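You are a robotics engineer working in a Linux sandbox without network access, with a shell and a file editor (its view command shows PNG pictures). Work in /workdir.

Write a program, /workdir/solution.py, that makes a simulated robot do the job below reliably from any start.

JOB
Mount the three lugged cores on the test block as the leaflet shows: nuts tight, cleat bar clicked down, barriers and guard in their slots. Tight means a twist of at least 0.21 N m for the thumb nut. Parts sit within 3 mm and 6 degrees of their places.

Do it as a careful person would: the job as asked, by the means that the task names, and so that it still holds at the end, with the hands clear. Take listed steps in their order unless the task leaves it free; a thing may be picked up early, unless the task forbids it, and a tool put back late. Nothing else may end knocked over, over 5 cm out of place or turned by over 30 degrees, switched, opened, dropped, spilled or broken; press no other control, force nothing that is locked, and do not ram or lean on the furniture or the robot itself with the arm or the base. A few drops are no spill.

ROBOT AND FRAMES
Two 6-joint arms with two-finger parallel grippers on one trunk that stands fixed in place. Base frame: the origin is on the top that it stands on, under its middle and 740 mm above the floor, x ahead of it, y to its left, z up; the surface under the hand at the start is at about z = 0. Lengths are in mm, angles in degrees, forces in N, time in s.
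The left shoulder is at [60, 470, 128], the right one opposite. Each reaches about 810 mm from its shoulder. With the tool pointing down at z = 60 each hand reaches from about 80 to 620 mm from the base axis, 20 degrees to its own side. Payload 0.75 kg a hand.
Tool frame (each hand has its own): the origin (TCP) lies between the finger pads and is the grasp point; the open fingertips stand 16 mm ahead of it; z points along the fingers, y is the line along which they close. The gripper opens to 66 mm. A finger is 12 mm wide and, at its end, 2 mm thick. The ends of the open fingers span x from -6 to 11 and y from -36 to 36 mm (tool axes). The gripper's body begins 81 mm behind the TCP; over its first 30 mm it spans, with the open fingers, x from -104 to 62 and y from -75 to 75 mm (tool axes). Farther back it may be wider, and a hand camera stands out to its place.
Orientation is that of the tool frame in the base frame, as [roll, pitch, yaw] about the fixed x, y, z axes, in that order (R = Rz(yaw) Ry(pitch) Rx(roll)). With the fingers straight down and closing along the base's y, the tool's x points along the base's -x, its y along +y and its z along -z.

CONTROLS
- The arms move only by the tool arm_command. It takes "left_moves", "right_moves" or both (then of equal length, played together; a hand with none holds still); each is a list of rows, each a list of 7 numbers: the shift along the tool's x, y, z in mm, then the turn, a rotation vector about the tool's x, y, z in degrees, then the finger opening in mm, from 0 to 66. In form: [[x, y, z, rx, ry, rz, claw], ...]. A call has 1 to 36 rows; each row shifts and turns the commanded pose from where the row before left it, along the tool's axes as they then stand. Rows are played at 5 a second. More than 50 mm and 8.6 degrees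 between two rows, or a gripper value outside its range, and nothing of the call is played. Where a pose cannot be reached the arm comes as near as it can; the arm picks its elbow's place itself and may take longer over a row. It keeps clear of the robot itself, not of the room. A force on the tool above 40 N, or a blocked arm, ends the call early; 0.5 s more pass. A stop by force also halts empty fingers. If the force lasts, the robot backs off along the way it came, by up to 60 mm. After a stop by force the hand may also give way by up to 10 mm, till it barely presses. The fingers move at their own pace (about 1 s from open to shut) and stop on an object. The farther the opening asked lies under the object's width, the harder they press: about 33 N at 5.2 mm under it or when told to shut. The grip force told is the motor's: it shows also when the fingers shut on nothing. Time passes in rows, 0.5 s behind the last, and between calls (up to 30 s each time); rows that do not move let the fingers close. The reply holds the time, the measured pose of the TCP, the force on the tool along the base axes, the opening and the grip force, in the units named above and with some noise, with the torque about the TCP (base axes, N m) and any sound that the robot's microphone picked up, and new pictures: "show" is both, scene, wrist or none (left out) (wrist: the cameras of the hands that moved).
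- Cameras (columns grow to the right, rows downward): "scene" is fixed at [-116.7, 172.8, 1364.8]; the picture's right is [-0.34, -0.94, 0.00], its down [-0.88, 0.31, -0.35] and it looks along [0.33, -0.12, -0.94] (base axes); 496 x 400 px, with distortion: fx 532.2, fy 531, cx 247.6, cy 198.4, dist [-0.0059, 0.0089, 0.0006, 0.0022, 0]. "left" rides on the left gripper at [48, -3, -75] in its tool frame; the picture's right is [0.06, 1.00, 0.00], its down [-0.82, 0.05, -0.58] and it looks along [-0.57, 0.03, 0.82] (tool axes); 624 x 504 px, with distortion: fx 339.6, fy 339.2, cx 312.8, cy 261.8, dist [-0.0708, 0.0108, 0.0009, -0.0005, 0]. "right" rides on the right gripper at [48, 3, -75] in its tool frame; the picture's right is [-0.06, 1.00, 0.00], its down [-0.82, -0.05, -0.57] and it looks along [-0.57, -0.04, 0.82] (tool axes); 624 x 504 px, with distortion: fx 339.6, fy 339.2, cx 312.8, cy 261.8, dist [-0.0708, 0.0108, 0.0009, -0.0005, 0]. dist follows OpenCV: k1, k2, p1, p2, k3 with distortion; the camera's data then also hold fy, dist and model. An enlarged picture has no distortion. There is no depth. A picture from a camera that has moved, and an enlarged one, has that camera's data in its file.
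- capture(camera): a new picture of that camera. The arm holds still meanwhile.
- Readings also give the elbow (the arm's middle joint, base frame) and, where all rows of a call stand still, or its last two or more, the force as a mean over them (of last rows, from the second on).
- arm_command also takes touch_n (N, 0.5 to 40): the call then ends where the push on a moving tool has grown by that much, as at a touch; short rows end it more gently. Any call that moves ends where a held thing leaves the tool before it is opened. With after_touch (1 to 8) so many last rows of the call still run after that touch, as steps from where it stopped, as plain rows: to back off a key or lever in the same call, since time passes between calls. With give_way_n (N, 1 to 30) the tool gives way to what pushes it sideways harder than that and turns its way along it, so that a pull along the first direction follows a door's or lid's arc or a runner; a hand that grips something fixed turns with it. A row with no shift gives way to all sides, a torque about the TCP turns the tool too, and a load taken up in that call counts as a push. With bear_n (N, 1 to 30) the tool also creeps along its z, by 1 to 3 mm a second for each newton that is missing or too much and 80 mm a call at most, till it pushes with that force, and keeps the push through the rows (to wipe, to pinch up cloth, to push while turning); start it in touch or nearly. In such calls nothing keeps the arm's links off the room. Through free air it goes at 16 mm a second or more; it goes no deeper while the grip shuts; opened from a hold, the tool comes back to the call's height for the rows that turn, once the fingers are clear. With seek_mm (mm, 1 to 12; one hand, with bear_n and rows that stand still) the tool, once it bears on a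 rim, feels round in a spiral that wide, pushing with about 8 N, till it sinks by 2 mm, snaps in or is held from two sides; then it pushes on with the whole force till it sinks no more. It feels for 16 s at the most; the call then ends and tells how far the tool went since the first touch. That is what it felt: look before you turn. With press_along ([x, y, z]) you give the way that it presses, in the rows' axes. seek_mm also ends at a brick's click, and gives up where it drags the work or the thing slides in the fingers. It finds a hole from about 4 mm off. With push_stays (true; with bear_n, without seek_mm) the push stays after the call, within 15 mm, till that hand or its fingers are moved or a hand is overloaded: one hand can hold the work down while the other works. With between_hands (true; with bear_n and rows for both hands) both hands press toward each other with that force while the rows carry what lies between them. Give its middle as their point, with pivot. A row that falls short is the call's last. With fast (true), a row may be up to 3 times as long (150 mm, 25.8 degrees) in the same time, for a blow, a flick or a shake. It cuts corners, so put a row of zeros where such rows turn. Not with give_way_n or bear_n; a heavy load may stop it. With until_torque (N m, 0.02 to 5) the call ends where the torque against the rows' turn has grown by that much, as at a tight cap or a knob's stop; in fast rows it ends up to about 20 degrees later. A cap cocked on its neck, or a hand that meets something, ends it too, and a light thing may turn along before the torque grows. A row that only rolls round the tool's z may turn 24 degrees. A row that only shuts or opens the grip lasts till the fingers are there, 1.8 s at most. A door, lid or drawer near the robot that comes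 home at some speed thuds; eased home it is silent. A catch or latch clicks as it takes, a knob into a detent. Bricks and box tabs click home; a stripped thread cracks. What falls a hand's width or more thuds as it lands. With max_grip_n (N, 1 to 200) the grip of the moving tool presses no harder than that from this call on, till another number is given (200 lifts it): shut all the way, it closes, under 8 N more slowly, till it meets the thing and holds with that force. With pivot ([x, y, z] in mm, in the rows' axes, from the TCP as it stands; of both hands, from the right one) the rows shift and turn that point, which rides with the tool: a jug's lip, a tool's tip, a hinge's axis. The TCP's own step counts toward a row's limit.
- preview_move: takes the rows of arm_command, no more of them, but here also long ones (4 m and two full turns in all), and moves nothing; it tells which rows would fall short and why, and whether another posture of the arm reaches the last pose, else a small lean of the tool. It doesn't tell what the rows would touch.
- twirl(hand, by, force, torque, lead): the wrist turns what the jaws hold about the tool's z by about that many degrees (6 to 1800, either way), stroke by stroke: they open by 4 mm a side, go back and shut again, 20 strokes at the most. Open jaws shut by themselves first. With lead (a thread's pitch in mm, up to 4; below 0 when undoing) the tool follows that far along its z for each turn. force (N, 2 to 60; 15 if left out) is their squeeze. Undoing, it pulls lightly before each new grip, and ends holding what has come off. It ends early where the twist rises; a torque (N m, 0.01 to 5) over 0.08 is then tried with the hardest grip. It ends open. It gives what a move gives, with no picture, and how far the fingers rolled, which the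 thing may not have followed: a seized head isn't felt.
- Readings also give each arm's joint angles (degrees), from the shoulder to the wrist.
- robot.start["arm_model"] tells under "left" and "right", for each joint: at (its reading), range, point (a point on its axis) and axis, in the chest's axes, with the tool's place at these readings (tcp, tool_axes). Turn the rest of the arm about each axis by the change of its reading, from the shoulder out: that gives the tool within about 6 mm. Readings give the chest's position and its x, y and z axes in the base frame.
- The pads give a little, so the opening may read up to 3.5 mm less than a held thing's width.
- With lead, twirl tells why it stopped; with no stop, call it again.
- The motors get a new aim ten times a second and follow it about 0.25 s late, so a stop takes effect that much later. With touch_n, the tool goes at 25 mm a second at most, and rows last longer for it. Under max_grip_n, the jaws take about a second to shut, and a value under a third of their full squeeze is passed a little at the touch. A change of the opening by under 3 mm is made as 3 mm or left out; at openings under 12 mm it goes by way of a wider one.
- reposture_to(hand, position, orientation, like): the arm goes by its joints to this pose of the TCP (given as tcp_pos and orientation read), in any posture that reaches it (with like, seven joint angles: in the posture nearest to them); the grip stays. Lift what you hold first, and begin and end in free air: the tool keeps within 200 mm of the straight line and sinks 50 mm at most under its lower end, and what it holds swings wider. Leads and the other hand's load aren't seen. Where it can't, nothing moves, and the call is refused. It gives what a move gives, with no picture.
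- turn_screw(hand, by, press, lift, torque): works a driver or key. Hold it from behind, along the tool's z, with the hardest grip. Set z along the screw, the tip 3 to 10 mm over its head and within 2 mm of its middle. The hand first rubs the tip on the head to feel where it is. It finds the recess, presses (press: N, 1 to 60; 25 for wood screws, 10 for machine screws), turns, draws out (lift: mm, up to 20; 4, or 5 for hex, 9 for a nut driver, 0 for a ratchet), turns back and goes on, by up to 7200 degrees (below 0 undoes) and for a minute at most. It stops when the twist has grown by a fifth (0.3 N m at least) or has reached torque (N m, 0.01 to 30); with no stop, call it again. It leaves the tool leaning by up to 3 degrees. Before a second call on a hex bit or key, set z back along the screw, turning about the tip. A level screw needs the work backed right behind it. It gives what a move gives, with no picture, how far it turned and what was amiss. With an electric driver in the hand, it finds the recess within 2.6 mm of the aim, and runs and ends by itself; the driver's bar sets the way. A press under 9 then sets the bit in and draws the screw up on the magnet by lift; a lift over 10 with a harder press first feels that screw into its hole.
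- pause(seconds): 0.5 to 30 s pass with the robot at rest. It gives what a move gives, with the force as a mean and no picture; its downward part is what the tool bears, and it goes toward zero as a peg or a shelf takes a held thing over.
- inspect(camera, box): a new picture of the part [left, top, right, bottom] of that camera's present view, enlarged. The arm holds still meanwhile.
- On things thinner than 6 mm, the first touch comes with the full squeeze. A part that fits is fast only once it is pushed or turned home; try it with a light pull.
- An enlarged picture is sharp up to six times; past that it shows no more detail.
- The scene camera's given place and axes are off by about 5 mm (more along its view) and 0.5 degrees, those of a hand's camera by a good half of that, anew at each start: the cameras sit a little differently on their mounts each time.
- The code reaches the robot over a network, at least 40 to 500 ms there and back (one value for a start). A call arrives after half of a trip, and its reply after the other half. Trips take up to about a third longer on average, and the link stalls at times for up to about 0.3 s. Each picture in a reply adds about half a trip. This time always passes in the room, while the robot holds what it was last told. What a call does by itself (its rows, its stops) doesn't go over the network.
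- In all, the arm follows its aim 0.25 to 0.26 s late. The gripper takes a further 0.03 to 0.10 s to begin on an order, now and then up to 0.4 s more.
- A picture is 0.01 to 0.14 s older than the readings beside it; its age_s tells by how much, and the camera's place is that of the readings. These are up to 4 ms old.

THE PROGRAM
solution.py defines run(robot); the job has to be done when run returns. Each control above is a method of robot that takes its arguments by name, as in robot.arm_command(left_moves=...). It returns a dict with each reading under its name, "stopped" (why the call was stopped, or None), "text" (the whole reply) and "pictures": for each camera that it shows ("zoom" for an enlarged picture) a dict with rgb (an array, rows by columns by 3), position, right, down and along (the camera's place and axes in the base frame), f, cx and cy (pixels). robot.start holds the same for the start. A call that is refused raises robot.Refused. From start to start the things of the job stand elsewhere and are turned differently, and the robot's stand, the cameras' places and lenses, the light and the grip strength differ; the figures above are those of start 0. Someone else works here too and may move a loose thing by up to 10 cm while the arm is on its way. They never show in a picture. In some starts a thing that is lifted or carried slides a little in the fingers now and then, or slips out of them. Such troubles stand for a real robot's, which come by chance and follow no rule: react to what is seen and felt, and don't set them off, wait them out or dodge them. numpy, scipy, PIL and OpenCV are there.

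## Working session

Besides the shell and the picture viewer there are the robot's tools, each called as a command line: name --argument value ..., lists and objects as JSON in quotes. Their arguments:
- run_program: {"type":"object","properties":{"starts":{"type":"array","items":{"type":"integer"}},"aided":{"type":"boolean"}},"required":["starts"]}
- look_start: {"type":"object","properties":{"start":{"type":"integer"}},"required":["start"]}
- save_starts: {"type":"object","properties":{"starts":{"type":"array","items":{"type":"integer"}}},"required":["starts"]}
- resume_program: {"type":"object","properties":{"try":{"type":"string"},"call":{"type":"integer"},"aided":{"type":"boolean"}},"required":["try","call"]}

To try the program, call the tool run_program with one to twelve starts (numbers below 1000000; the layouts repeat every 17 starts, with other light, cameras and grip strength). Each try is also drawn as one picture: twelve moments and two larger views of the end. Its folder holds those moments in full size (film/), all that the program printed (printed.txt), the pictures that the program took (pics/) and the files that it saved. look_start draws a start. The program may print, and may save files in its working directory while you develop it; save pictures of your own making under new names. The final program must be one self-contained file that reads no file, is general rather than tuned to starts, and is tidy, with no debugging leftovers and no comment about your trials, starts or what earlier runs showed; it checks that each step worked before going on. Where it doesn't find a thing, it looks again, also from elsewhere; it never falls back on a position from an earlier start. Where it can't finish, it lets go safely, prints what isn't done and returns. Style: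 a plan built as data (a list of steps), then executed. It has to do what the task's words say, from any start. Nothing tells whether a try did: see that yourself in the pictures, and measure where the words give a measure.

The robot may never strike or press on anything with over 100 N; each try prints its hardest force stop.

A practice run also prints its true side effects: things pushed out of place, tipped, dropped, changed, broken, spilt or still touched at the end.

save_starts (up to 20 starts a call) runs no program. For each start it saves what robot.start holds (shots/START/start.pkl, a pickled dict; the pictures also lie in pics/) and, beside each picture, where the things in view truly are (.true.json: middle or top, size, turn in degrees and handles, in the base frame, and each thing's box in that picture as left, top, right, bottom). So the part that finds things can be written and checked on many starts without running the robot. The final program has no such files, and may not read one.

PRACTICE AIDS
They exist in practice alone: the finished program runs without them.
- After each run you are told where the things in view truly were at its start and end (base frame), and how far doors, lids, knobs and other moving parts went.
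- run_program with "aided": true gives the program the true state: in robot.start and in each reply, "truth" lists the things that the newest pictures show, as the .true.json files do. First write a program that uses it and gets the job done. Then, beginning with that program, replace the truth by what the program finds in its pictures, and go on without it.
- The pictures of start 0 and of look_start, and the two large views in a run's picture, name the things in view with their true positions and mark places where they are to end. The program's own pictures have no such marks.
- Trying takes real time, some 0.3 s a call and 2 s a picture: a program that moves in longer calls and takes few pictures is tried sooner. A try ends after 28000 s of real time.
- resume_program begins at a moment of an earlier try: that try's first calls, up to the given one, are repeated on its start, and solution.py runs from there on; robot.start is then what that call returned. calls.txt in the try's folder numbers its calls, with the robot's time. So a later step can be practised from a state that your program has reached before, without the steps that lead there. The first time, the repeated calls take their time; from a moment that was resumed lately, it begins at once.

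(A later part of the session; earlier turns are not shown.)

```bash
cd /workdir; cat src/h_bench.py src/i_routes.py
```

```text
# ---------------------------------------------------------------------------------------- bench

def views_of(point, pitches, rolls=(0,)):
    """Ways to look down on a spot from all round, so that it lies at a point of the tool's frame."""
    return [Grasp(turn(2, yaw) @ DOWN @ turn(0, roll) @ turn(1, pitch) @ inverse(shift(*point)), OPEN,
                  (abs(pitch) + abs(roll)) / 30)
            for yaw, pitch, roll in grid(np.arange(0, 360, 30), pitches, rolls)]


PART_VIEWS = views_of((-45, 0, 140), (0, -18, 18, 36))
WIDE_VIEWS = views_of((-130, 0, 260), (0, -18, 18))
BLOCK_VIEWS = views_of((-65, 0, 180), (-14, 0, 14, 28), (-16, 0, 16))
SIDE_VIEWS = views_of((-65, 0, 190), (-32, -22, 56, 66))
ON_TABLE = sureness((5, 5, 1.2), (0.7, 0.7, 5))


class Bench:
    """What is known about the things on the table, and the looks and moves that find it out."""

    def __init__(self, robot):
        self.robot = robot
        self.hands = [Hand(robot, side) for side in ("left", "right")]
        self.block = self.leaflet = self.calm_scene = None
        self.scene_error = np.eye(4)
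        self.parts = [Part(kind) for kind in KINDS for _ in range(kind.count)]
        self.surveyed = False

    def things(self, *without):
        """Shapes and poses of what is known to be on the table."""
        things = [(BLOCK, self.block), (LEAFLET, self.leaflet)]
        things += [(part.kind.shape, part.pose) for part in self.parts if part not in without]
        return [(shape, pose) for shape, pose in things if pose is not None]

    def obstacles(self, *without, also=()):
        bodies = [(np.eye(4), STAND)] + [(pose, shape.bulk) for shape, pose in self.things(*without)]
        if not self.surveyed:
            bodies.append((np.eye(4), np.array([[(*TABLE_LOW, 0), (*TABLE_HIGH, 95)]])))
        return solids([*bodies, *also])

    # Moving about

    def other(self, hand):
        return self.hands[hand is self.hands[0]]

    def move(self, hand, tool):
        goal = hand.joints_for(tool)
        if goal is None:
            raise Trouble(f"the {hand.side} arm can't reach that far")
        other = self.other(hand)
        obstacles = self.obstacles(also=other.bodies(other.joints, other.width))
        if not hand.follow(find_way(hand, goal, obstacles)):
            raise Trouble(f"the {hand.side} arm was stopped on its way")

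    def park(self, hand):
        rest = shift(270, 490 * hand.sign, 270) @ DOWN
        if gap(hand.tool, rest)[0] > 40:
            self.move(hand, rest)

    def travel(self, hand, tool):
        self.park(self.other(hand))
        self.move(hand, tool)

    def view(self, point, views=PART_VIEWS, unlike=()):
        """A picture of a point by the hand that gets there best, from elsewhere than some other pictures."""
        obstacles, options = self.obstacles(), []
        for hand, view in itertools.product(self.hands, views):
            reach = rate_reach(hand, view, shift(*point), obstacles, 0)
            if reach.cost < np.inf and not hand.held:
                way = np.linalg.norm(hand.joints_for(reach.tool) - hand.joints) / 400
                alike = sum(5 * ramp(gap(reach.tool @ hand.eye, other.pose)[0], 170, 0) for other in unlike)
                options.append((view.cost + reach.cost + way + alike, hand, reach.tool))
        if not options:
            return None
        _, hand, tool = min(options, key=lambda option: option[0])
        hand.opening = OPEN
        self.travel(hand, tool)
        return hand.look()

    def view_beside(self, holder, point):
        """The other hand's picture of what a hand holds, seen along its pinch as nearly as can be."""
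        hand = self.other(holder)
        obstacles, options = self.obstacles(also=holder.bodies(holder.joints, holder.width)), []
        for view in SIDE_VIEWS:
            tool = shift(*point) @ view.pose
            joints = hand.joints_for(tool)
            if joints is not None and hand.leeway(joints) > 4 and room_at(hand, joints, obstacles) > 30:
                sight = unit(point - (tool @ hand.eye)[:3, 3])
                near = unit(point - hand.shoulder) @ sight
                options.append((abs(sight @ holder.tool[:3, 1]) + 0.5 * near, tool))
        if not options:
            return None
        hand.opening = OPEN
        self.move(hand, max(options, key=lambda option: option[0])[1])
        picture = hand.look().without(holder.corners)
        self.park(hand)
        return picture

    def overview(self):
        """The scene camera's picture, with the arms out of the way and masked."""
        for hand in self.hands:
            self.park(hand)
        picture = Picture(self.robot.capture(camera="scene")["pictures"]["scene"])
        picture.pose = self.scene_error @ picture.pose
        picture.hide([*corners_of(STAND), *self.hands[0].corners, *self.hands[1].corners])
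        picture.table = picture.table_colour()
        return picture

    # The block

    def prepare(self):
        """Finds the leaflet and the block, and calibrates both arms and all cameras on the block."""
        scene, yaws = self.overview(), np.arange(0, 360, 4)
        score, leaflet = find_shape(LEAFLET, scene, (-400, -500), (850, 500), 8, yaws)[0]
        self.leaflet = leaflet if score > 0.6 else None
        for _, block in find_shape(BLOCK, scene, (80, -400), (560, 400), 6, yaws, count=3):
            if self.calibrate(block):
                self.scene_error = shift(*(self.block - block)[:3, 3])
                self.leaflet = None if self.leaflet is None else self.scene_error @ leaflet
                return
        raise Trouble("the test block wasn't found")

    def calibrate(self, block):
        calibration = Calibration(self.hands, block)
        for hand in self.hands:
            picture = Picture(self.robot.start["pictures"][hand.side])
            picture.pose = hand.eye
            fingers = fingers_shape(self.robot.start[f"{hand.side}_grip_width"])
            fit = fit_shape(fingers, [picture], np.eye(4), sureness(2.5, 0.25), (28, 20, 12, 6, 3, 2))
            if fit.share > 0.6:
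                calibration.add(hand, picture, fit, of_block=False)
        for hand in self.hands:
            tried, good = [], 0
            while good < 6 and len(tried) < 3 + 2 * good:
                self.travel(hand, self.next_block_view(hand, calibration.block, tried))
                tried.append(hand.joints)
                picture = hand.look()
                fit = self.sight_block(picture, calibration.block)
                if fit.share > 0.5 and fit.met > 90:
                    calibration.add(hand, picture, fit)
                    calibration.solve()
                    good += 1
            if good < 4:
                return False
        self.block = calibration.block
        return True

    def next_block_view(self, hand, block, tried):
        """The easiest view of the block at first, then the one that differs most from those tried."""
        obstacles, options = self.obstacles(), []
        for view in BLOCK_VIEWS:
            tool = block @ shift(z=20) @ view.pose
            joints = hand.joints_for(tool)
            if joints is None or hand.leeway(joints) < 5 or abs(joints[5]) > 130:
                continue
            if room_at(hand, joints, obstacles) > 35:
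                novelty = [np.linalg.norm((joints - other) * (2, 2, 2, 1, 1, 0.5)) for other in tried]
                options.append((min(novelty, default=-view.cost - abs(joints[5]) / 200), tool))
        if not options:
            raise Trouble(f"the {hand.side} arm can't get a view of the block")
        return max(options, key=lambda option: option[0])[1]

    @staticmethod
    def sight_block(picture, guess):
        """Fits the block to a hand camera's picture, which may be some centimetres off."""
        middle, yaws = guess[:2, 3], yaw_of(guess) + np.arange(-12, 13, 3)
        starts = guess, find_shape(BLOCK, picture, middle - 60, middle + 60, 4, yaws)[0][1]
        fits = [fit_shape(BLOCK, [picture], start, sureness(20, 5), reaches) for start in starts
                for reaches in ((20, 14, 10, 7, 5, 3, 2), (10, 7, 5, 3, 2))]
        return max(fits, key=lambda fit: fit.met)

    def block_in(self, picture, *others):
        """The block's pose as a hand camera sees it from there, which cancels the arm's own errors."""
        fit = fit_shape(BLOCK, [picture], self.block, sureness(0.8, 0.2), (6, 4, 3, 2), [*self.things()[1:], *others])
        return fit.pose if fit.share > 0.45 and fit.met > 12 else self.block

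    # The parts

    def slots(self):
        """The poses that a barrier has in the slots of the holder and of the block."""
        stands = [(part.pose, (-HOLDER_SLOT, HOLDER_SLOT), 0) for part in self.parts if part.kind is HOLDER]
        stands.append((self.block, (-INNER_SLOT, INNER_SLOT, -OUTER_SLOT, OUTER_SLOT), STUD_Y))
        return [pose @ shift(x, y, SLOT_FLOOR) for pose, xs, y in stands if pose is not None for x in xs]

    def movable(self):
        """The loose parts that may be put elsewhere on the table."""
        return [part for part in self.parts
                if part.pose is not None and not part.mounted and part.kind not in (HOLDER, BARRIER)]

    def is_taken(self, pose, part, kind):
        """Whether another part of that kind is known to be there."""
        return any(other is not part and other.kind is kind and other.pose is not None
                   and gap(other.pose, pose)[0] < 22 for other in self.parts)

    def spot(self, part, picture, guess, radius=30):
        """The part's pose in a hand camera's picture, or None if it isn't near the guess."""
        kind, middle, starts = part.kind, guess[:2, 3], [guess]
        if kind is not BARRIER:
            found = find_shape(kind.shape, picture, middle - radius, middle + radius, 3, kind.yaws, count=2)
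            alikes = [alike for alike in kind.lookalikes if tilt_of(alike) < 1] or [np.eye(4)]
            starts += [pose @ alike for score, pose in found if score > 0.3 for alike in alikes]
        fits = [fit_shape(kind.shape, [picture], start, ON_TABLE, (10, 6, 4, 3, 2), self.things(part))
                for start in starts if not self.is_taken(start, part, kind)]
        best = max(filter(kind.accepts, fits), key=lambda fit: fit.merit, default=None)
        return best and best.pose

    def find(self, part, guesses):
        """Looks closely at one guess after another, until one turns out to be the part."""
        for guess in guesses:
            picture = None if self.is_taken(guess, part, part.kind) else self.view(guess[:3, 3] + (0, 0, 10))
            pose = picture and self.spot(part, picture, guess)
            if pose is not None and gap(pose, guess)[0] > 30:
                picture = self.view(pose[:3, 3] + (0, 0, 10))
                pose = picture and self.spot(part, picture, pose)
            if pose is not None:
                part.pose = pose
                return
        part.pose = None

    def unexplained(self, part, picture):
        """A picture without the known things that have one of a part's paints."""
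        alike = [apply(pose, corners_of(shape.bulk)) for shape, pose in self.things(part)
                 if shape is LEAFLET or set(shape.main_paints) & set(part.kind.shape.main_paints)]
        return picture.without(np.vstack([corners_of(STAND), apply(self.block, corners_of(BLOCK_PAINTS)), *alike]))

    def find_fallen(self, part, point, tries=2):
        """Finds a part that may lie in any way near a point, from three sides."""
        kind, shape, pictures, part.pose = part.kind, part.kind.fallen.shape, [], None
        for _ in range(3):
            pictures += filter(None, [self.view(point, unlike=pictures)])
        masked = [self.unexplained(part, picture) for picture in pictures]
        blobs = paint_blobs(shape, masked, (*point[:2] - 110, 2), (*point[:2] + 110, 110)) if pictures else []
        for blob in blobs[:2]:
            starts = poses_on_blob(shape, masked, blob, kind.fallen.rests)
            fit = fit_anyhow(shape, pictures, starts, kind.lookalikes, self.things(part))
            pose = right_way_up(kind, fit.pose)
            if fit.share > 0.8 * kind.least_share and fit.met > 70 and not self.is_taken(pose, part, kind):
                part.pose = grounded(kind, pose)
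                part.fallen = not self.stands_well(kind, part.pose)
                middle = apply(part.pose, kind.middle)
                if tries > 1 and np.linalg.norm((middle - point)[:2]) > 45:
                    self.find_fallen(part, middle, tries - 1)
                return

    def stands_well(self, kind, pose):
        """Whether a part is upright on the table, or a barrier in a slot."""
        if kind is BARRIER:
            return tilt_of(pose) < 4 and any(gap(pose, slot)[0] < 5 for slot in self.slots())
        return tilt_of(pose) < 15 and kind.shape.heights(pose)[1] < kind.shape.heights(np.eye(4))[1] + 3

    def look_again(self, part):
        part.last_seen = apply(part.pose, part.kind.middle)
        if part.fallen:
            self.find_fallen(part, part.last_seen)
        else:
            self.find(part, [part.pose])

    def search_upright(self, picture):
        """Follows up what looks like the missing parts in a wide picture."""
        if self.leaflet is not None:
            picture = picture.without(apply(self.leaflet, corners_of(LEAFLET.bulk)))
        for kind in KINDS:
            missing = [part for part in self.missing() if part.kind is kind and not part.fallen]
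            if missing:
                guesses = iter(self.slots() if kind is BARRIER else self.hunt(kind, picture))
                for part in missing:
                    self.find(part, guesses)

    def search_fallen(self, part, picture, tried):
        """Follows up the nearest patches of a part's paints in a wide picture."""
        blobs = paint_blobs(part.kind.fallen.shape, [picture], (*TABLE_LOW, 16), (*TABLE_HIGH, 16))
        points = [points.mean(0) for _, points in blobs if len(points) < 1500]
        for point in sorted(points, key=lambda point: np.linalg.norm(point - part.last_seen))[:3]:
            if part.pose is None and all(np.linalg.norm(point - other) > 40 for other in tried):
                tried.append(point)
                self.find_fallen(part, point)

    def lost(self):
        return [part for part in self.missing() if part.last_seen is not None and part.kind.fallen]

    def missing(self):
        return [part for part in self.parts if part.pose is None]

    def hunt(self, kind, picture):
        """Likely poses of a kind of part; those that lie on other known things come last."""
        found = find_shape(kind.shape, picture, TABLE_LOW, TABLE_HIGH, 4, kind.yaws, count=4 * kind.count + 2)
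        others = solids([(pose, shape.bulk) for shape, pose in self.things() if shape is not LEAFLET])
        ranked = [(score - 0.3 * (clearance(solids([(pose, kind.shape.boxes)]), others) < -2), pose)
                  for score, pose in found if score > kind.least_score]
        return [pose for _, pose in sorted(ranked, key=lambda item: -item[0])]

    def take_stock(self, needed):
        """Finds the parts that are missing or no longer where they were."""
        scene, picture, tried = self.overview(), None, []
        for part in self.parts:
            if not part.mounted and part.pose is not None and (part.doubtful or not still_there(part, scene)):
                self.look_again(part)
            part.doubtful = False
        self.search_upright(scene)
        for part in self.lost():
            changes = scene.changes_since(self.calm_scene)
            self.search_fallen(part, changes.without([*self.hands[0].corners, *self.hands[1].corners]), tried)
        for point in [*[(*part.last_seen[:2], 0) for part in self.lost()] * 2, self.block[:3, 3], *SWEEP]:
            if not any(part.kind is needed or part.fallen or not self.surveyed for part in self.missing()):
                break
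            picture = self.view(point, WIDE_VIEWS, unlike=[picture] if picture else ())
            if picture:
                self.search_upright(picture)
                for part in self.lost():
                    self.search_fallen(part, self.unexplained(part, picture), tried)
        for part in self.missing():
            part.last_seen = self.block[:3, 3] if part.last_seen is None else part.last_seen
        if not (self.surveyed and self.missing()):
            self.calm_scene = scene
        self.surveyed = True


def right_way_up(kind, pose):
    """A barrier is the same either way up."""
    return pose @ shift(z=2 * kind.middle[2]) @ turn(0, 180) if kind is BARRIER and pose[2, 2] < 0 else pose


def grounded(kind, pose):
    """A pose that was measured as about touching the table, put exactly so."""
    lowest = kind.fallen.shape.heights(pose)[0]
    return shift(z=-lowest) @ pose if lowest < 3.5 else pose


def still_there(part, scene):
    """Whether the scene picture shows a loose part where it was, or doesn't show that place."""
    middle, yaws = part.pose[:2, 3], yaw_of(part.pose) + np.array([-6, 0, 6])
    scores, shown = paint_scores(part.kind.shape, scene, middle - 12, middle + 12, 3, yaws, part.pose[2, 3])
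    return part.fallen or shown.min() < 0.7 or scores.max() > 0.7 * part.kind.least_score


SWEEP = [(x, side * y, 0) for side in (1, -1)
         for x, y in ((380, 560), (520, 330), (280, 330), (100, 220), (200, 0), (470, 80))]


# --------------------------------------------------------------------------------------- routes

RELAY_COST = 1.6


@dataclass
class Leg:
    """One carry of a part by one hand."""
    hand: Hand
    grasp: Grasp
    pick: Reach
    drop: Reach
    last: bool = True

    @property
    def cost(self):
        return self.pick.cost + self.drop.cost


def resting(part):
    """The pose of a part; if it was measured as about flat on the table, put exactly so."""
    flat = abs(part.pose[2, 3]) < 4 and not part.fallen
    return level(*part.pose[:2, 3], 0, yaw_of(part.pose)) if flat else part.pose


def reaches_at(part, place, holds, obstacles):
    """For each hand and grasp that can get at the part at a place, how it does so."""
    rated = {(hand, grasp): best_reach(hand, part.kind, grasp, place, obstacles, LIFT) for hand, grasp in holds}
    for hold, reach in rated.items():
        reach.cost += (hold[1].cost + part.failed_holds.count(hold)) / 2
    return {hold: reach for hold, reach in rated.items() if reach.cost < np.inf}


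def least_cost(reaches):
    return min((reach.cost for reach in reaches.values()), default=np.inf)


def likeliest(reaches, count=5):
    """The best few holds of each hand."""
    ranked = sorted(reaches, key=lambda hold: reaches[hold].cost)
    return [hold for i, hold in enumerate(ranked) if sum(other[0] is hold[0] for other in ranked[:i]) < count]


def cheapest(picks, drops):
    return min((Leg(*hold, picks[hold], drops[hold]) for hold in picks if hold in drops),
               key=lambda leg: leg.cost, default=None)


def free_places(bench, part, obstacles, rest=np.eye(4)):
    """Costs and places for putting a part down for a while: a barrier on edge in a slot, all else on the table."""
    if part.kind is BARRIER and abs(rest[2, 0]) < 0.5:
        return [(0, slot @ turn(2, yaw) @ rest) for slot in bench.slots() for yaw in (0, 180)[:1 + (rest[2, 2] < 0.5)]
                if not bench.is_taken(slot, part if part.fallen else None, BARRIER)]
    bulk, places = part.kind.shape.outer_box, []
    yaws = np.arange(0, part.kind.period if rest[2, 2] > 0.99 else 360, 30)
    for x, y, yaw in grid(np.arange(130, 470, 40), np.arange(-520, 521, 40), yaws):
        place = level(x, y, 0, yaw) @ rest
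        if np.all(abs(apply(place, corners_of(bulk))[..., :2]) < (485, 560)):
            room = clearance(solids([(place, bulk)]), obstacles, 90)
            if room > 12:
                crowded = ramp(room, 25 + 0.6 * bulk[..., 2].max() + 30 * part.fallen, 12)
                places.append((gap(place, part.pose)[0] / 1000 + 1.5 * crowded, place))
    return sorted(places, key=lambda item: item[0])


def holds_at(part, spots, holds, obstacles):
    """The holds that will do at one of a few slots, or somewhere on the open table."""
    if len(spots) < 20:
        return {hold for _, spot in spots for hold in reaches_at(part, spot, holds, obstacles)}
    places = part.kind.turns(spots[0][1])
    return {(hand, grasp) for hand, grasp in holds
            if any(is_from_above(place @ grasp.pose, grasp.width + 8) for place in places)}


def righting_leg(bench, part, keep_clear, as_it_fell):
    """The carry that leaves a fallen part most nearly upright, at a place where it can be turned on.

    One that fell close to other things is first taken out by the surest hold.
    """
    obstacles, taken = bench.obstacles(part), bench.obstacles(part, also=[(bench.block, WORK_ROOM), *keep_clear])
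    holds, better = list(itertools.product(bench.hands, part.kind.fallen.grasps)), []
    picks = reaches_at(part, part.pose, holds, obstacles)
    for reach in picks.values():
        reach.cost += 3 * (1 + reach.tool[2, 2])
    if as_it_fell and clearance(solids([(part.pose, part.kind.shape.outer_box)]), obstacles) < 12:
        picks = {hold: reach for hold, reach in picks.items() if reach.cost < least_cost(picks) + 0.8}
    for rest in part.kind.fallen.rests if picks else ():
        spots = free_places(bench, part, taken, shift(z=2 * (0.1 < abs(rest[2, 2]) < 0.99)) @ rest)
        usable, legs = holds_at(part, spots, holds, obstacles), []
        firsts = likeliest({hold: picks[hold] for hold in picks if hold in usable}, 12)
        onward = next((usable & earlier for earlier in better if usable & earlier), ())
        for cost, spot in spots[:900] if firsts else ():
            leg = cheapest(picks, reaches_at(part, spot, firsts, obstacles))
            if leg and onward:
                cost += least_cost(reaches_at(part, spot, onward, obstacles))
            if leg and cost < np.inf:
                legs.append((cost + leg.cost, leg))
            if len(legs) == 25:
                break
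        if legs:
            return replace(min(legs, key=lambda item: item[0])[1], last=False)
        better.append(usable)
    raise Trouble(f"neither hand can get at the fallen {part.kind.name}", patience=2)


def next_leg(bench, part, place, keep_clear):
    """The first carry on the best route to a place, or with no place given, to any free one."""
    obstacles, holds = bench.obstacles(part), list(itertools.product(bench.hands, part.kind.grasps))
    taken = bench.obstacles(part, also=[(bench.block, WORK_ROOM), *keep_clear])
    picks = reaches_at(part, resting(part), holds, obstacles)
    drops = {} if place is None else reaches_at(part, place, [h for h in holds if h[1].cost < ROUGH], obstacles)
    best = cheapest(picks, drops)
    least, firsts, seconds = best.cost if best else np.inf, likeliest(picks), likeliest(drops)
    bound = sum(min((reach.cost + grasp.cost / 2 for (_, grasp), reach in reaches.items()), default=np.inf)
                for reaches in ([picks] if place is None else [picks, drops]))
    if least <= bound + RELAY_COST + 0.3:
        firsts = []
    for rest, spot in free_places(bench, part, taken) if firsts else ():
        rest += RELAY_COST
        if least <= bound + rest + 0.3:
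            break
        if place is not None:
            second = cheapest(reaches_at(part, spot, seconds, obstacles), drops)
            rest += second.cost if second else np.inf
        first = cheapest(picks, reaches_at(part, spot, firsts, obstacles)) if rest < least else None
        if first and first.cost + rest < least:
            best, least, first.last = first, first.cost + rest, place is None
    if best is None:
        raise Trouble(f"neither hand can bring the {part.kind.name} there", patience=2)
    return best


def in_the_way_of(bench, part):
    """A loose part that lies too close for the fingers to get at this one well, if there is any."""
    grasps, worth = (part.kind.fallen.grasps, 10) if part.fallen else (part.kind.grasps, RELAY_COST - 0.8)
    holds = list(itertools.product(bench.hands, grasps))

    def cost(*without):
        return least_cost(reaches_at(part, resting(part), holds, bench.obstacles(part, *without)))

    near = [other for other in bench.movable() if other is not part and gap(other.pose, part.pose)[0] < 230]
    costs = {None: cost()}
    if costs[None] > worth:
        costs.update({other: cost(other) + worth for other in near})
    return min(costs, key=costs.get)
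```

```bash
cd /workdir; cat src/j_handling.py src/j_tighten.py src/k_job.py
```

```text
# ------------------------------------------------------------------------------------- handling

JUST_GRIPPED = sureness((0.8, 0.5, 0.6), (1.2, 2, 1.2))
SLID = sureness((10, 0.6, 10), (2, 25, 2))
FROM_ASIDE = sureness((2.5, 0.8, 2), (0.5, 6, 0.5))
SLIDES = [shift(x, 0, z + 10) @ turn(1, pitch) @ shift(z=-10)
          for x, z, pitch in grid((-9, -4, 0, 4, 9), (0, 5), (-30, -18, -8, 0, 8, 18, 30))]


def misplacement(kind, pose, place):
    """By how many mm the part's middle, and by how many degrees the part, is off a place."""
    pose = kind.nearest_turn(pose, place)
    return np.linalg.norm(apply(pose, kind.middle) - apply(place, kind.middle)), gap(pose, place)[1]


class Carry:
    """Takes a part along one leg of its route.

    The hand's own camera follows how the part sits in the fingers. Where that isn't enough, the
    other hand's camera measures the part against the block, and the difference is kept as a bias.
    """

    def __init__(self, bench, part, leg):
        self.bench, self.part, self.kind = bench, part, part.kind
        self.leg, self.hand, self.grasp = leg, leg.hand, leg.grasp
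        self.place = self.on_block = None
        self.bias = np.eye(4)
        self.edge_on = self.kind is BARRIER and self.grasp.width < 6

    def run(self):
        try:
            self.pick_up()
            self.set_down(self.leg.drop.place)
        except Trouble:
            self.part.failed_holds.append((self.hand, self.grasp))
            self.put_back()
            raise
        finally:
            if self.part.pose is None and not self.hand.held:
                self.part.fallen, self.part.last_seen = True, self.hand.tool[:3, 3] * (1, 1, 0)
            self.let_go()

    @property
    def hold(self):
        return self.hand.held[1] @ self.bias

    @property
    def pose(self):
        return self.hand.tool @ self.hold

    @property
    def height(self):
        return self.hand.tool[2, 3] - self.tool_at(0)[2, 3]

    # Picking up

    def pick_up(self):
        hand, place, opening = self.hand, self.leg.pick.place, self.leg.pick.opening
        hand.opening = OPEN
        self.bench.travel(hand, shift(z=LIFT) @ place @ self.grasp.pose)
        place = self.sight_part(place, (12, 8, 5, 3, 2))
        clear = self.height_with_room(place @ self.grasp.pose, opening)
        hand.glide(shift(z=clear + 8) @ place @ self.grasp.pose)
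        place = self.sight_part(place, (6, 4, 3, 2))
        tool, hand.opening = place @ self.grasp.pose, opening
        hand.glide(shift(z=clear) @ tool, 5)
        hand.settle(shift(z=clear) @ tool, within=0.7, degrees=1.5)
        to_the_table = self.part.fallen and height_over_table(tool, opening) < 2
        if not hand.lower_to(tool[2, 3] - 1.5 * to_the_table):
            raise Trouble(f"the fingers met something on the way to the {self.kind.name}")
        hand.grip(0)
        if not -4.5 < hand.width - self.grasp.width < 2.5 or hand.width < 1.2:
            self.part.doubtful = True
            raise Trouble(f"the fingers didn't close on the {self.kind.name}")
        off = between(hand.tool, tool) * ((1, 0, 1, 0, 1, 0) if self.edge_on else (1, 0, 1, 1, 1, 1))
        hand.held, self.part.pose = (self.part, to_pose(off) @ inverse(self.grasp.pose)), None
        if not (hand.rise(self.kind.entry + 4, 4) and hand.rise(LIFT - self.kind.entry - 4)):
            raise Trouble(f"the {self.kind.name} didn't come up")
        self.sight_hold(hand.look(), fresh=True)

    def height_with_room(self, tool, opening):
        """How far above a grasp the fingers have room to be lined up."""
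        obstacles, boxes = self.bench.obstacles(), gripper_boxes(round(opening))
        heights = np.arange(self.kind.clear, LIFT - 8, 5)
        return next((z for z in heights if clearance(solids([(shift(z=z) @ tool, boxes)]), obstacles) > 7), heights[-1])

    def sight_part(self, place, reaches):
        """Where the part lies, as seen from just above; if it has moved, the route is given up."""
        part, kind = self.part, self.kind
        prior = seen_from(ON_TABLE, inverse(place) @ shift(*apply(place, kind.middle)))
        fit = fit_shape(kind.edges_at(place), [self.hand.look()], place, prior, reaches, self.bench.things(part))
        if fit.share < (0.65 if part.fallen else 0.8) * kind.least_share or max(misplacement(kind, fit.pose, place)) > 9:
            part.doubtful = True
            raise Trouble(f"the {kind.name} is no longer where it was")
        part.pose = grounded(kind, fit.pose) if part.fallen else fit.pose
        seen = kind.nearest_turn(part.pose, place)
        return seen if tilt_of(seen) > 3 else level(*seen[:3, 3], yaw_of(seen))

    # Looking at what is held

    def fit_held(self, picture, guess, sure, reaches):
        """Fits the part that is held; where it is poorly met, as if it had slid in the fingers."""
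        hold, others = self.hold, self.bench.things(self.part)

        def fit_from(slide, sure, reaches):
            return fit_shape(self.kind.edges_at(guess), [picture], guess, seen_from(sure, inverse(hold)), reaches,
                             others, guess @ inverse(hold) @ slide @ hold)

        fit = fit_from(np.eye(4), sure, reaches)
        if fit.share < max(self.kind.least_share, 0.7):
            slid = max((fit_from(slide, SLID, (10, 6, 3, 2)) for slide in SLIDES), key=lambda fit: fit.merit)
            return slid if slid.share > fit.share + 0.15 else fit
        return fit

    def sight_hold(self, picture, fresh=False):
        """Checks how the part sits in the fingers; once known, that changes only on clear evidence."""
        hand = self.hand
        if self.edge_on:
            return
        guess = hand.tool @ hand.held[1]
        fit = self.fit_held(picture, guess, JUST_GRIPPED, (12, 8, 5, 3, 2) if fresh else (4, 3, 2))
        if fit.share < 0.4 and not self.part.fallen:
            raise Trouble(f"the {self.kind.name} isn't in the fingers as it should be")
        if fit.share >= 0.4 and (fresh or fit.pixels_from(guess) > 0.8):
            hand.held = self.part, inverse(hand.tool) @ fit.pose

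    def sight_both(self):
        """Measures the hold, and the place as this hand's camera sees it."""
        picture = self.hand.look()
        self.sight_hold(picture)
        if self.on_block is not None:
            self.place = self.bench.block_in(picture, (self.kind.shape, self.pose)) @ self.on_block

    def sight_from_aside(self):
        picture = self.bench.view_beside(self.hand, apply(self.pose, self.kind.middle))
        if picture is None:
            return
        guess = self.pose
        if self.on_block is not None:
            block = self.bench.block_in(picture, (self.kind.shape, guess))
            guess = block @ self.on_block @ inverse(self.place) @ guess
        fit = self.fit_held(picture, guess, FROM_ASIDE, (14, 10, 6, 4, 3, 2))
        if self.kind.accepts(fit):
            self.bias = self.bias @ inverse(guess) @ fit.pose

    # Putting down

    def tool_at(self, height):
        """The tool's pose that has the part so high above its place."""
        return shift(z=height) @ self.place @ inverse(self.hold)

    def set_down(self, place):
        hand, on_block = self.hand, inverse(self.bench.block) @ place
        self.place, self.on_block = place, on_block if np.all(abs(on_block[:2, 3]) < (130, 95)) else None
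        entry = self.kind.entry if self.kind.shape.heights(place)[0] > 9 or self.on_block is not None else 0
        self.bench.travel(hand, self.tool_at(LIFT))
        self.sight_both()
        for attempt in range(6):
            hand.glide(self.tool_at(entry + 16), 5)
            self.sight_both()
            if entry and self.kind in (GUARD, BARRIER):
                self.sight_from_aside()
            if self.go_in(entry):
                return
            hand.back_off(entry + 22 - self.height)
        raise Trouble(f"the {self.kind.name} doesn't go into its place")

    def go_in(self, entry):
        """Lines the part up just above where it meets the block, and lowers it; tells if it is home."""
        hand = self.hand
        hand.glide(self.tool_at(entry + 7), 5)
        self.sight_both()
        if entry:
            hand.settle(self.tool_at(entry + 4.5), apply(self.hold, self.kind.lead), degrees=self.kind.yaw_play)
        if entry > 5:
            hand.sink(self.height - entry + 5)
            if self.height > entry - 2.5:
                hand.sink(3)
            if self.height > entry - 2:
                return False
        hand.lower_to(self.tool_at(-0.5)[2, 3])
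        if self.kind is BAR and entry and not self.click_down():
            return False
        self.sight_both()
        short = np.clip(self.height, -2, 3 if entry > 12 else 1.5)
        mm, degrees = misplacement(self.kind, shift(z=-short) @ self.pose, self.place)
        return mm < 2.5 and degrees < 4 or not entry and mm < 10

    def click_down(self):
        """Presses ever harder, until the catches are heard to take."""
        return any("snap" in self.hand.press(newtons)["text"] for newtons in (18, 22, 26, 30, 30))

    def put_back(self):
        """Brings a part that is still held to where it came from, or else down onto what is under it."""
        try:
            if self.hand.held:
                self.set_down(self.leg.pick.place)
        except Trouble:
            if self.hand.held:
                self.part.doubtful = True
                self.hand.rise(-self.pose[2, 3], 3, touch_n=12)

    def let_go(self):
        hand = self.hand
        if hand.held:
            self.part.pose, hand.held = self.pose, None
        if hand.opening == 0:
            hand.grip(min(self.leg.pick.opening, self.leg.drop.opening))
        hand.back_off()


# ----------------------------------------------------------------------------------- tightening

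THREAD_LEAD, THREAD_LENGTH = 1.25, 7.0
TIGHT, LEAST_TIGHT = 0.33, 0.25


class Tightening:
    """Runs a nut down its stud in strokes about the stud's axis, the fingers staying clear of the lug."""

    def __init__(self, bench, nut, seat):
        self.bench, self.nut, self.seat = bench, nut, seat
        self.height = float(np.clip((inverse(seat) @ nut.pose)[2, 3], 0, THREAD_LENGTH))
        self.frictions = []
        obstacles = bench.obstacles(nut, *(part for part in bench.parts if part.mounted))
        options = itertools.product(bench.hands, NUT.grasps, range(0, 360, 15), (42, 30, 20))
        cost, self.hand, self.grasp, self.middle, self.sweep = min(
            ((self.rate(*option, obstacles), *option) for option in options), key=lambda rated: rated[0])
        if cost == np.inf:
            raise Trouble("neither hand can turn the nut", patience=2)

    def rate(self, hand, grasp, middle, sweep, obstacles):
        if abs(middle % 180 - 90) + sweep > 72:
            return np.inf
        reaches = [rate_reach(hand, grasp, self.seat @ turn(2, middle + angle), obstacles, LIFT)
                   for angle in (-sweep, 0, sweep)]
        cost = max(reach.cost for reach in reaches)
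        if cost == np.inf or np.ptp([hand.joints_for(reach.tool)[5] for reach in reaches]) > 180:
            return np.inf
        return cost + 2 * grasp.cost + 20 / sweep + abs(middle % 180 - 90) / 100

    def tool_at(self, angle, above=0.0):
        return self.seat @ level(0, 0, self.height + above, self.middle + angle) @ self.grasp.pose

    def swing(self, start, end, opening, **options):
        """Sets the fingers, then swings the hand about the stud."""
        hand, count = self.hand, int(abs(end - start) / 8) + 2
        path = [arm_joints(hand.shoulder, self.tool_at(angle)) for angle in np.linspace(start, end, count)[1:]]
        regrip, hand.opening = hand.opening != opening, opening
        return hand.follow(path, regrip, **options)

    def swing_back(self, start):
        if not self.swing(start, self.sweep, self.grasp.width + 9):
            raise Trouble("the hand was stopped beside the nut")
        self.frictions.append(-self.hand.twist)

    def run(self):
        hand = self.hand
        self.approach()
        try:
            for _ in range(int(1.5 * 180 * THREAD_LENGTH / THREAD_LEAD / self.sweep)):
                free = self.swing(self.sweep, -self.sweep, 0, until_torque=0.14)
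                if abs(hand.width - self.grasp.width + 2) > 4:
                    raise Trouble("the nut isn't between the fingers")
                angle = wrap(yaw_of(inverse(self.tool_at(0) @ inverse(self.grasp.pose))
                                    @ hand.tool @ inverse(self.grasp.pose)))
                self.height = max(self.height - THREAD_LEAD * (self.sweep - angle) / 360, 0)
                self.swing_back(angle)
                if not free and self.draw_tight():
                    return
            raise Trouble("the nut doesn't get tight")
        finally:
            hand.grip(self.grasp.width + 12)
            hand.back_off()
            self.nut.pose = self.seat @ shift(z=self.height)

    def approach(self):
        hand, on_block = self.hand, inverse(self.bench.block) @ self.seat
        hand.opening = OPEN
        self.bench.travel(hand, self.tool_at(self.sweep, LIFT))
        hand.glide(self.tool_at(self.sweep, 26))
        self.seat = self.bench.block_in(hand.look()) @ on_block
        hand.opening = self.grasp.width + 12
        hand.glide(self.tool_at(self.sweep, NUT.clear), 5)
        hand.settle(self.tool_at(self.sweep, NUT.clear), inverse(self.grasp.pose)[:3, 3], degrees=3)
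        if not hand.lower_to(self.tool_at(self.sweep)[2, 3]):
            raise Trouble("the fingers met something on the way to the nut")

    def draw_tight(self):
        """Turns on in small steps and feels the twist, less the joint's own friction."""
        twists = [0.0]
        for angle in np.arange(self.sweep, -self.sweep, -2.5):
            self.swing(angle, angle - 2.5, 0)
            twists.append(self.hand.twist - np.median(self.frictions))
            if np.mean(twists[-2:]) > TIGHT:
                return True
        if sorted(twists)[-3] > LEAST_TIGHT:
            return True
        self.swing_back(angle - 2.5)
        return False


# ------------------------------------------------------------------------------------------ job

@dataclass
class Step:
    """One of the leaflet's steps: a kind of part, its place on the block, and where it is let go."""
    name: str
    kind: Kind
    place: np.ndarray
    above: float = 0.0


PLAN = [*(Step(f"{paint} core on its stud", CORES[paint], shift(x, STUD_Y - LUG_HOLE, SEAT_Z))
          for paint, x in PHASES.items()),
        *(Step(f"thumb nut tight on the {paint} core", NUT, shift(x, STUD_Y, SEAT_Z + LUG_THICKNESS), THREAD_LENGTH)
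          for paint, x in PHASES.items()),
        Step("cleat bar clicked down", BAR, shift(0, SADDLE_Y, SADDLE_TOP)),
        Step("barrier between red and yellow", BARRIER, shift(-INNER_SLOT, STUD_Y, SLOT_FLOOR)),
        Step("barrier between yellow and blue", BARRIER, shift(INNER_SLOT, STUD_Y, SLOT_FLOOR)),
        Step("guard in its slots", GUARD, shift(0, STUD_Y, SLOT_FLOOR))]
ATTEMPTS = 10


def bring(bench, part, place, keep_clear=()):
    """Carries a part to a place, if need be by way of others; returns the hand that did so last."""
    for count in range(9):
        if part.fallen:
            leg = righting_leg(bench, part, keep_clear, as_it_fell=count == 0)
        else:
            leg = next_leg(bench, part, place, keep_clear)
        Carry(bench, part, leg).run()
        if leg.last:
            return leg.hand
        if part.fallen:
            bench.look_again(part)
            if part.pose is None:
                raise Trouble(f"the {part.kind.name} isn't where it was put down")
            if place is None or is_near(part, place):
                return None
    raise Trouble(f"the {part.kind.name} doesn't get to its place")


def make_room(bench, part):
    """Puts aside what stands over the block, or in the way of the fingers at the part."""
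    room = solids([(bench.block, WORK_ROOM)])
    for other in bench.movable():
        if other is not part and clearance(solids([(other.pose, other.kind.shape.bulk)]), room) < -8:
            bring(bench, other, None)
    other = in_the_way_of(bench, part)
    if other:
        bring(bench, other, None, [(part.pose, part.kind.shape.bulk + [[-75], [75]])])


def mount(bench, step):
    """Takes a step from wherever things stand to its end, and checks the result."""
    bench.take_stock(step.kind)
    place = bench.block @ step.place
    parts = [part for part in bench.parts if part.kind is step.kind and part.pose is not None and not part.mounted]
    if not parts:
        raise Trouble(f"the {step.kind.name} wasn't found", patience=2)
    part = min(parts, key=lambda part: gap(part.pose, place)[0])
    hand = None
    if not is_near(part, place, step.above):
        make_room(bench, part)
        hand = bring(bench, part, place @ shift(z=step.above))
        if step.above:
            check(bench, hand, part, step.place @ shift(z=step.above))
    if step.kind is NUT:
        tightening = Tightening(bench, part, place)
        tightening.run()
        hand = tightening.hand
    check(bench, hand, part, step.place)
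    part.mounted, part.fallen = True, False


def is_near(part, place, above=0.0):
    """Whether a part needs no carrying; the bar does, as only its click tells that it is home."""
    height = np.clip((inverse(place) @ part.pose)[2, 3], 0, above)
    mm, degrees = misplacement(part.kind, part.pose, place @ shift(z=height))
    return part.kind is not BAR and mm < 2.5 and degrees < 5


def check(bench, hand, part, on_block):
    """Measures how a part sits on the block, with the hand that has just left it if there is one."""
    if hand:
        hand.grip(OPEN)
    picture = hand.look() if hand else bench.view(apply(part.pose, part.kind.middle))
    block = bench.block_in(picture)
    fit = fit_shape(part.kind.shape, [picture], block @ inverse(bench.block) @ part.pose, sureness(1.2, 2),
                    (8, 5, 3, 2), bench.things(part))
    part.pose = bench.block @ inverse(block) @ fit.pose
    mm, degrees = misplacement(part.kind, fit.pose, block @ on_block)
    if fit.share < 0.45 or mm > 2.6 or degrees > 5:
        part.doubtful = True
        raise Trouble(f"the {part.kind.name} doesn't sit in its place")


def carry_out(bench, step):
    """Tries a step until it is done, or until the same trouble has come up too often."""
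    troubles = []
    while True:
        try:
            return mount(bench, step)
        except Trouble as trouble:
            troubles.append(str(trouble))
            if len(troubles) == ATTEMPTS or troubles.count(str(trouble)) == trouble.patience:
                raise


def run(robot):
    bench, left = Bench(robot), list(PLAN)
    try:
        bench.prepare()
        while left:
            carry_out(bench, left[0])
            left.pop(0)
    except (Trouble, robot.Refused) as trouble:
        print(f"Stopped: {trouble}. Not done: {'; '.join(step.name for step in left)}.")
    for hand in bench.hands:
        bench.park(hand)
```

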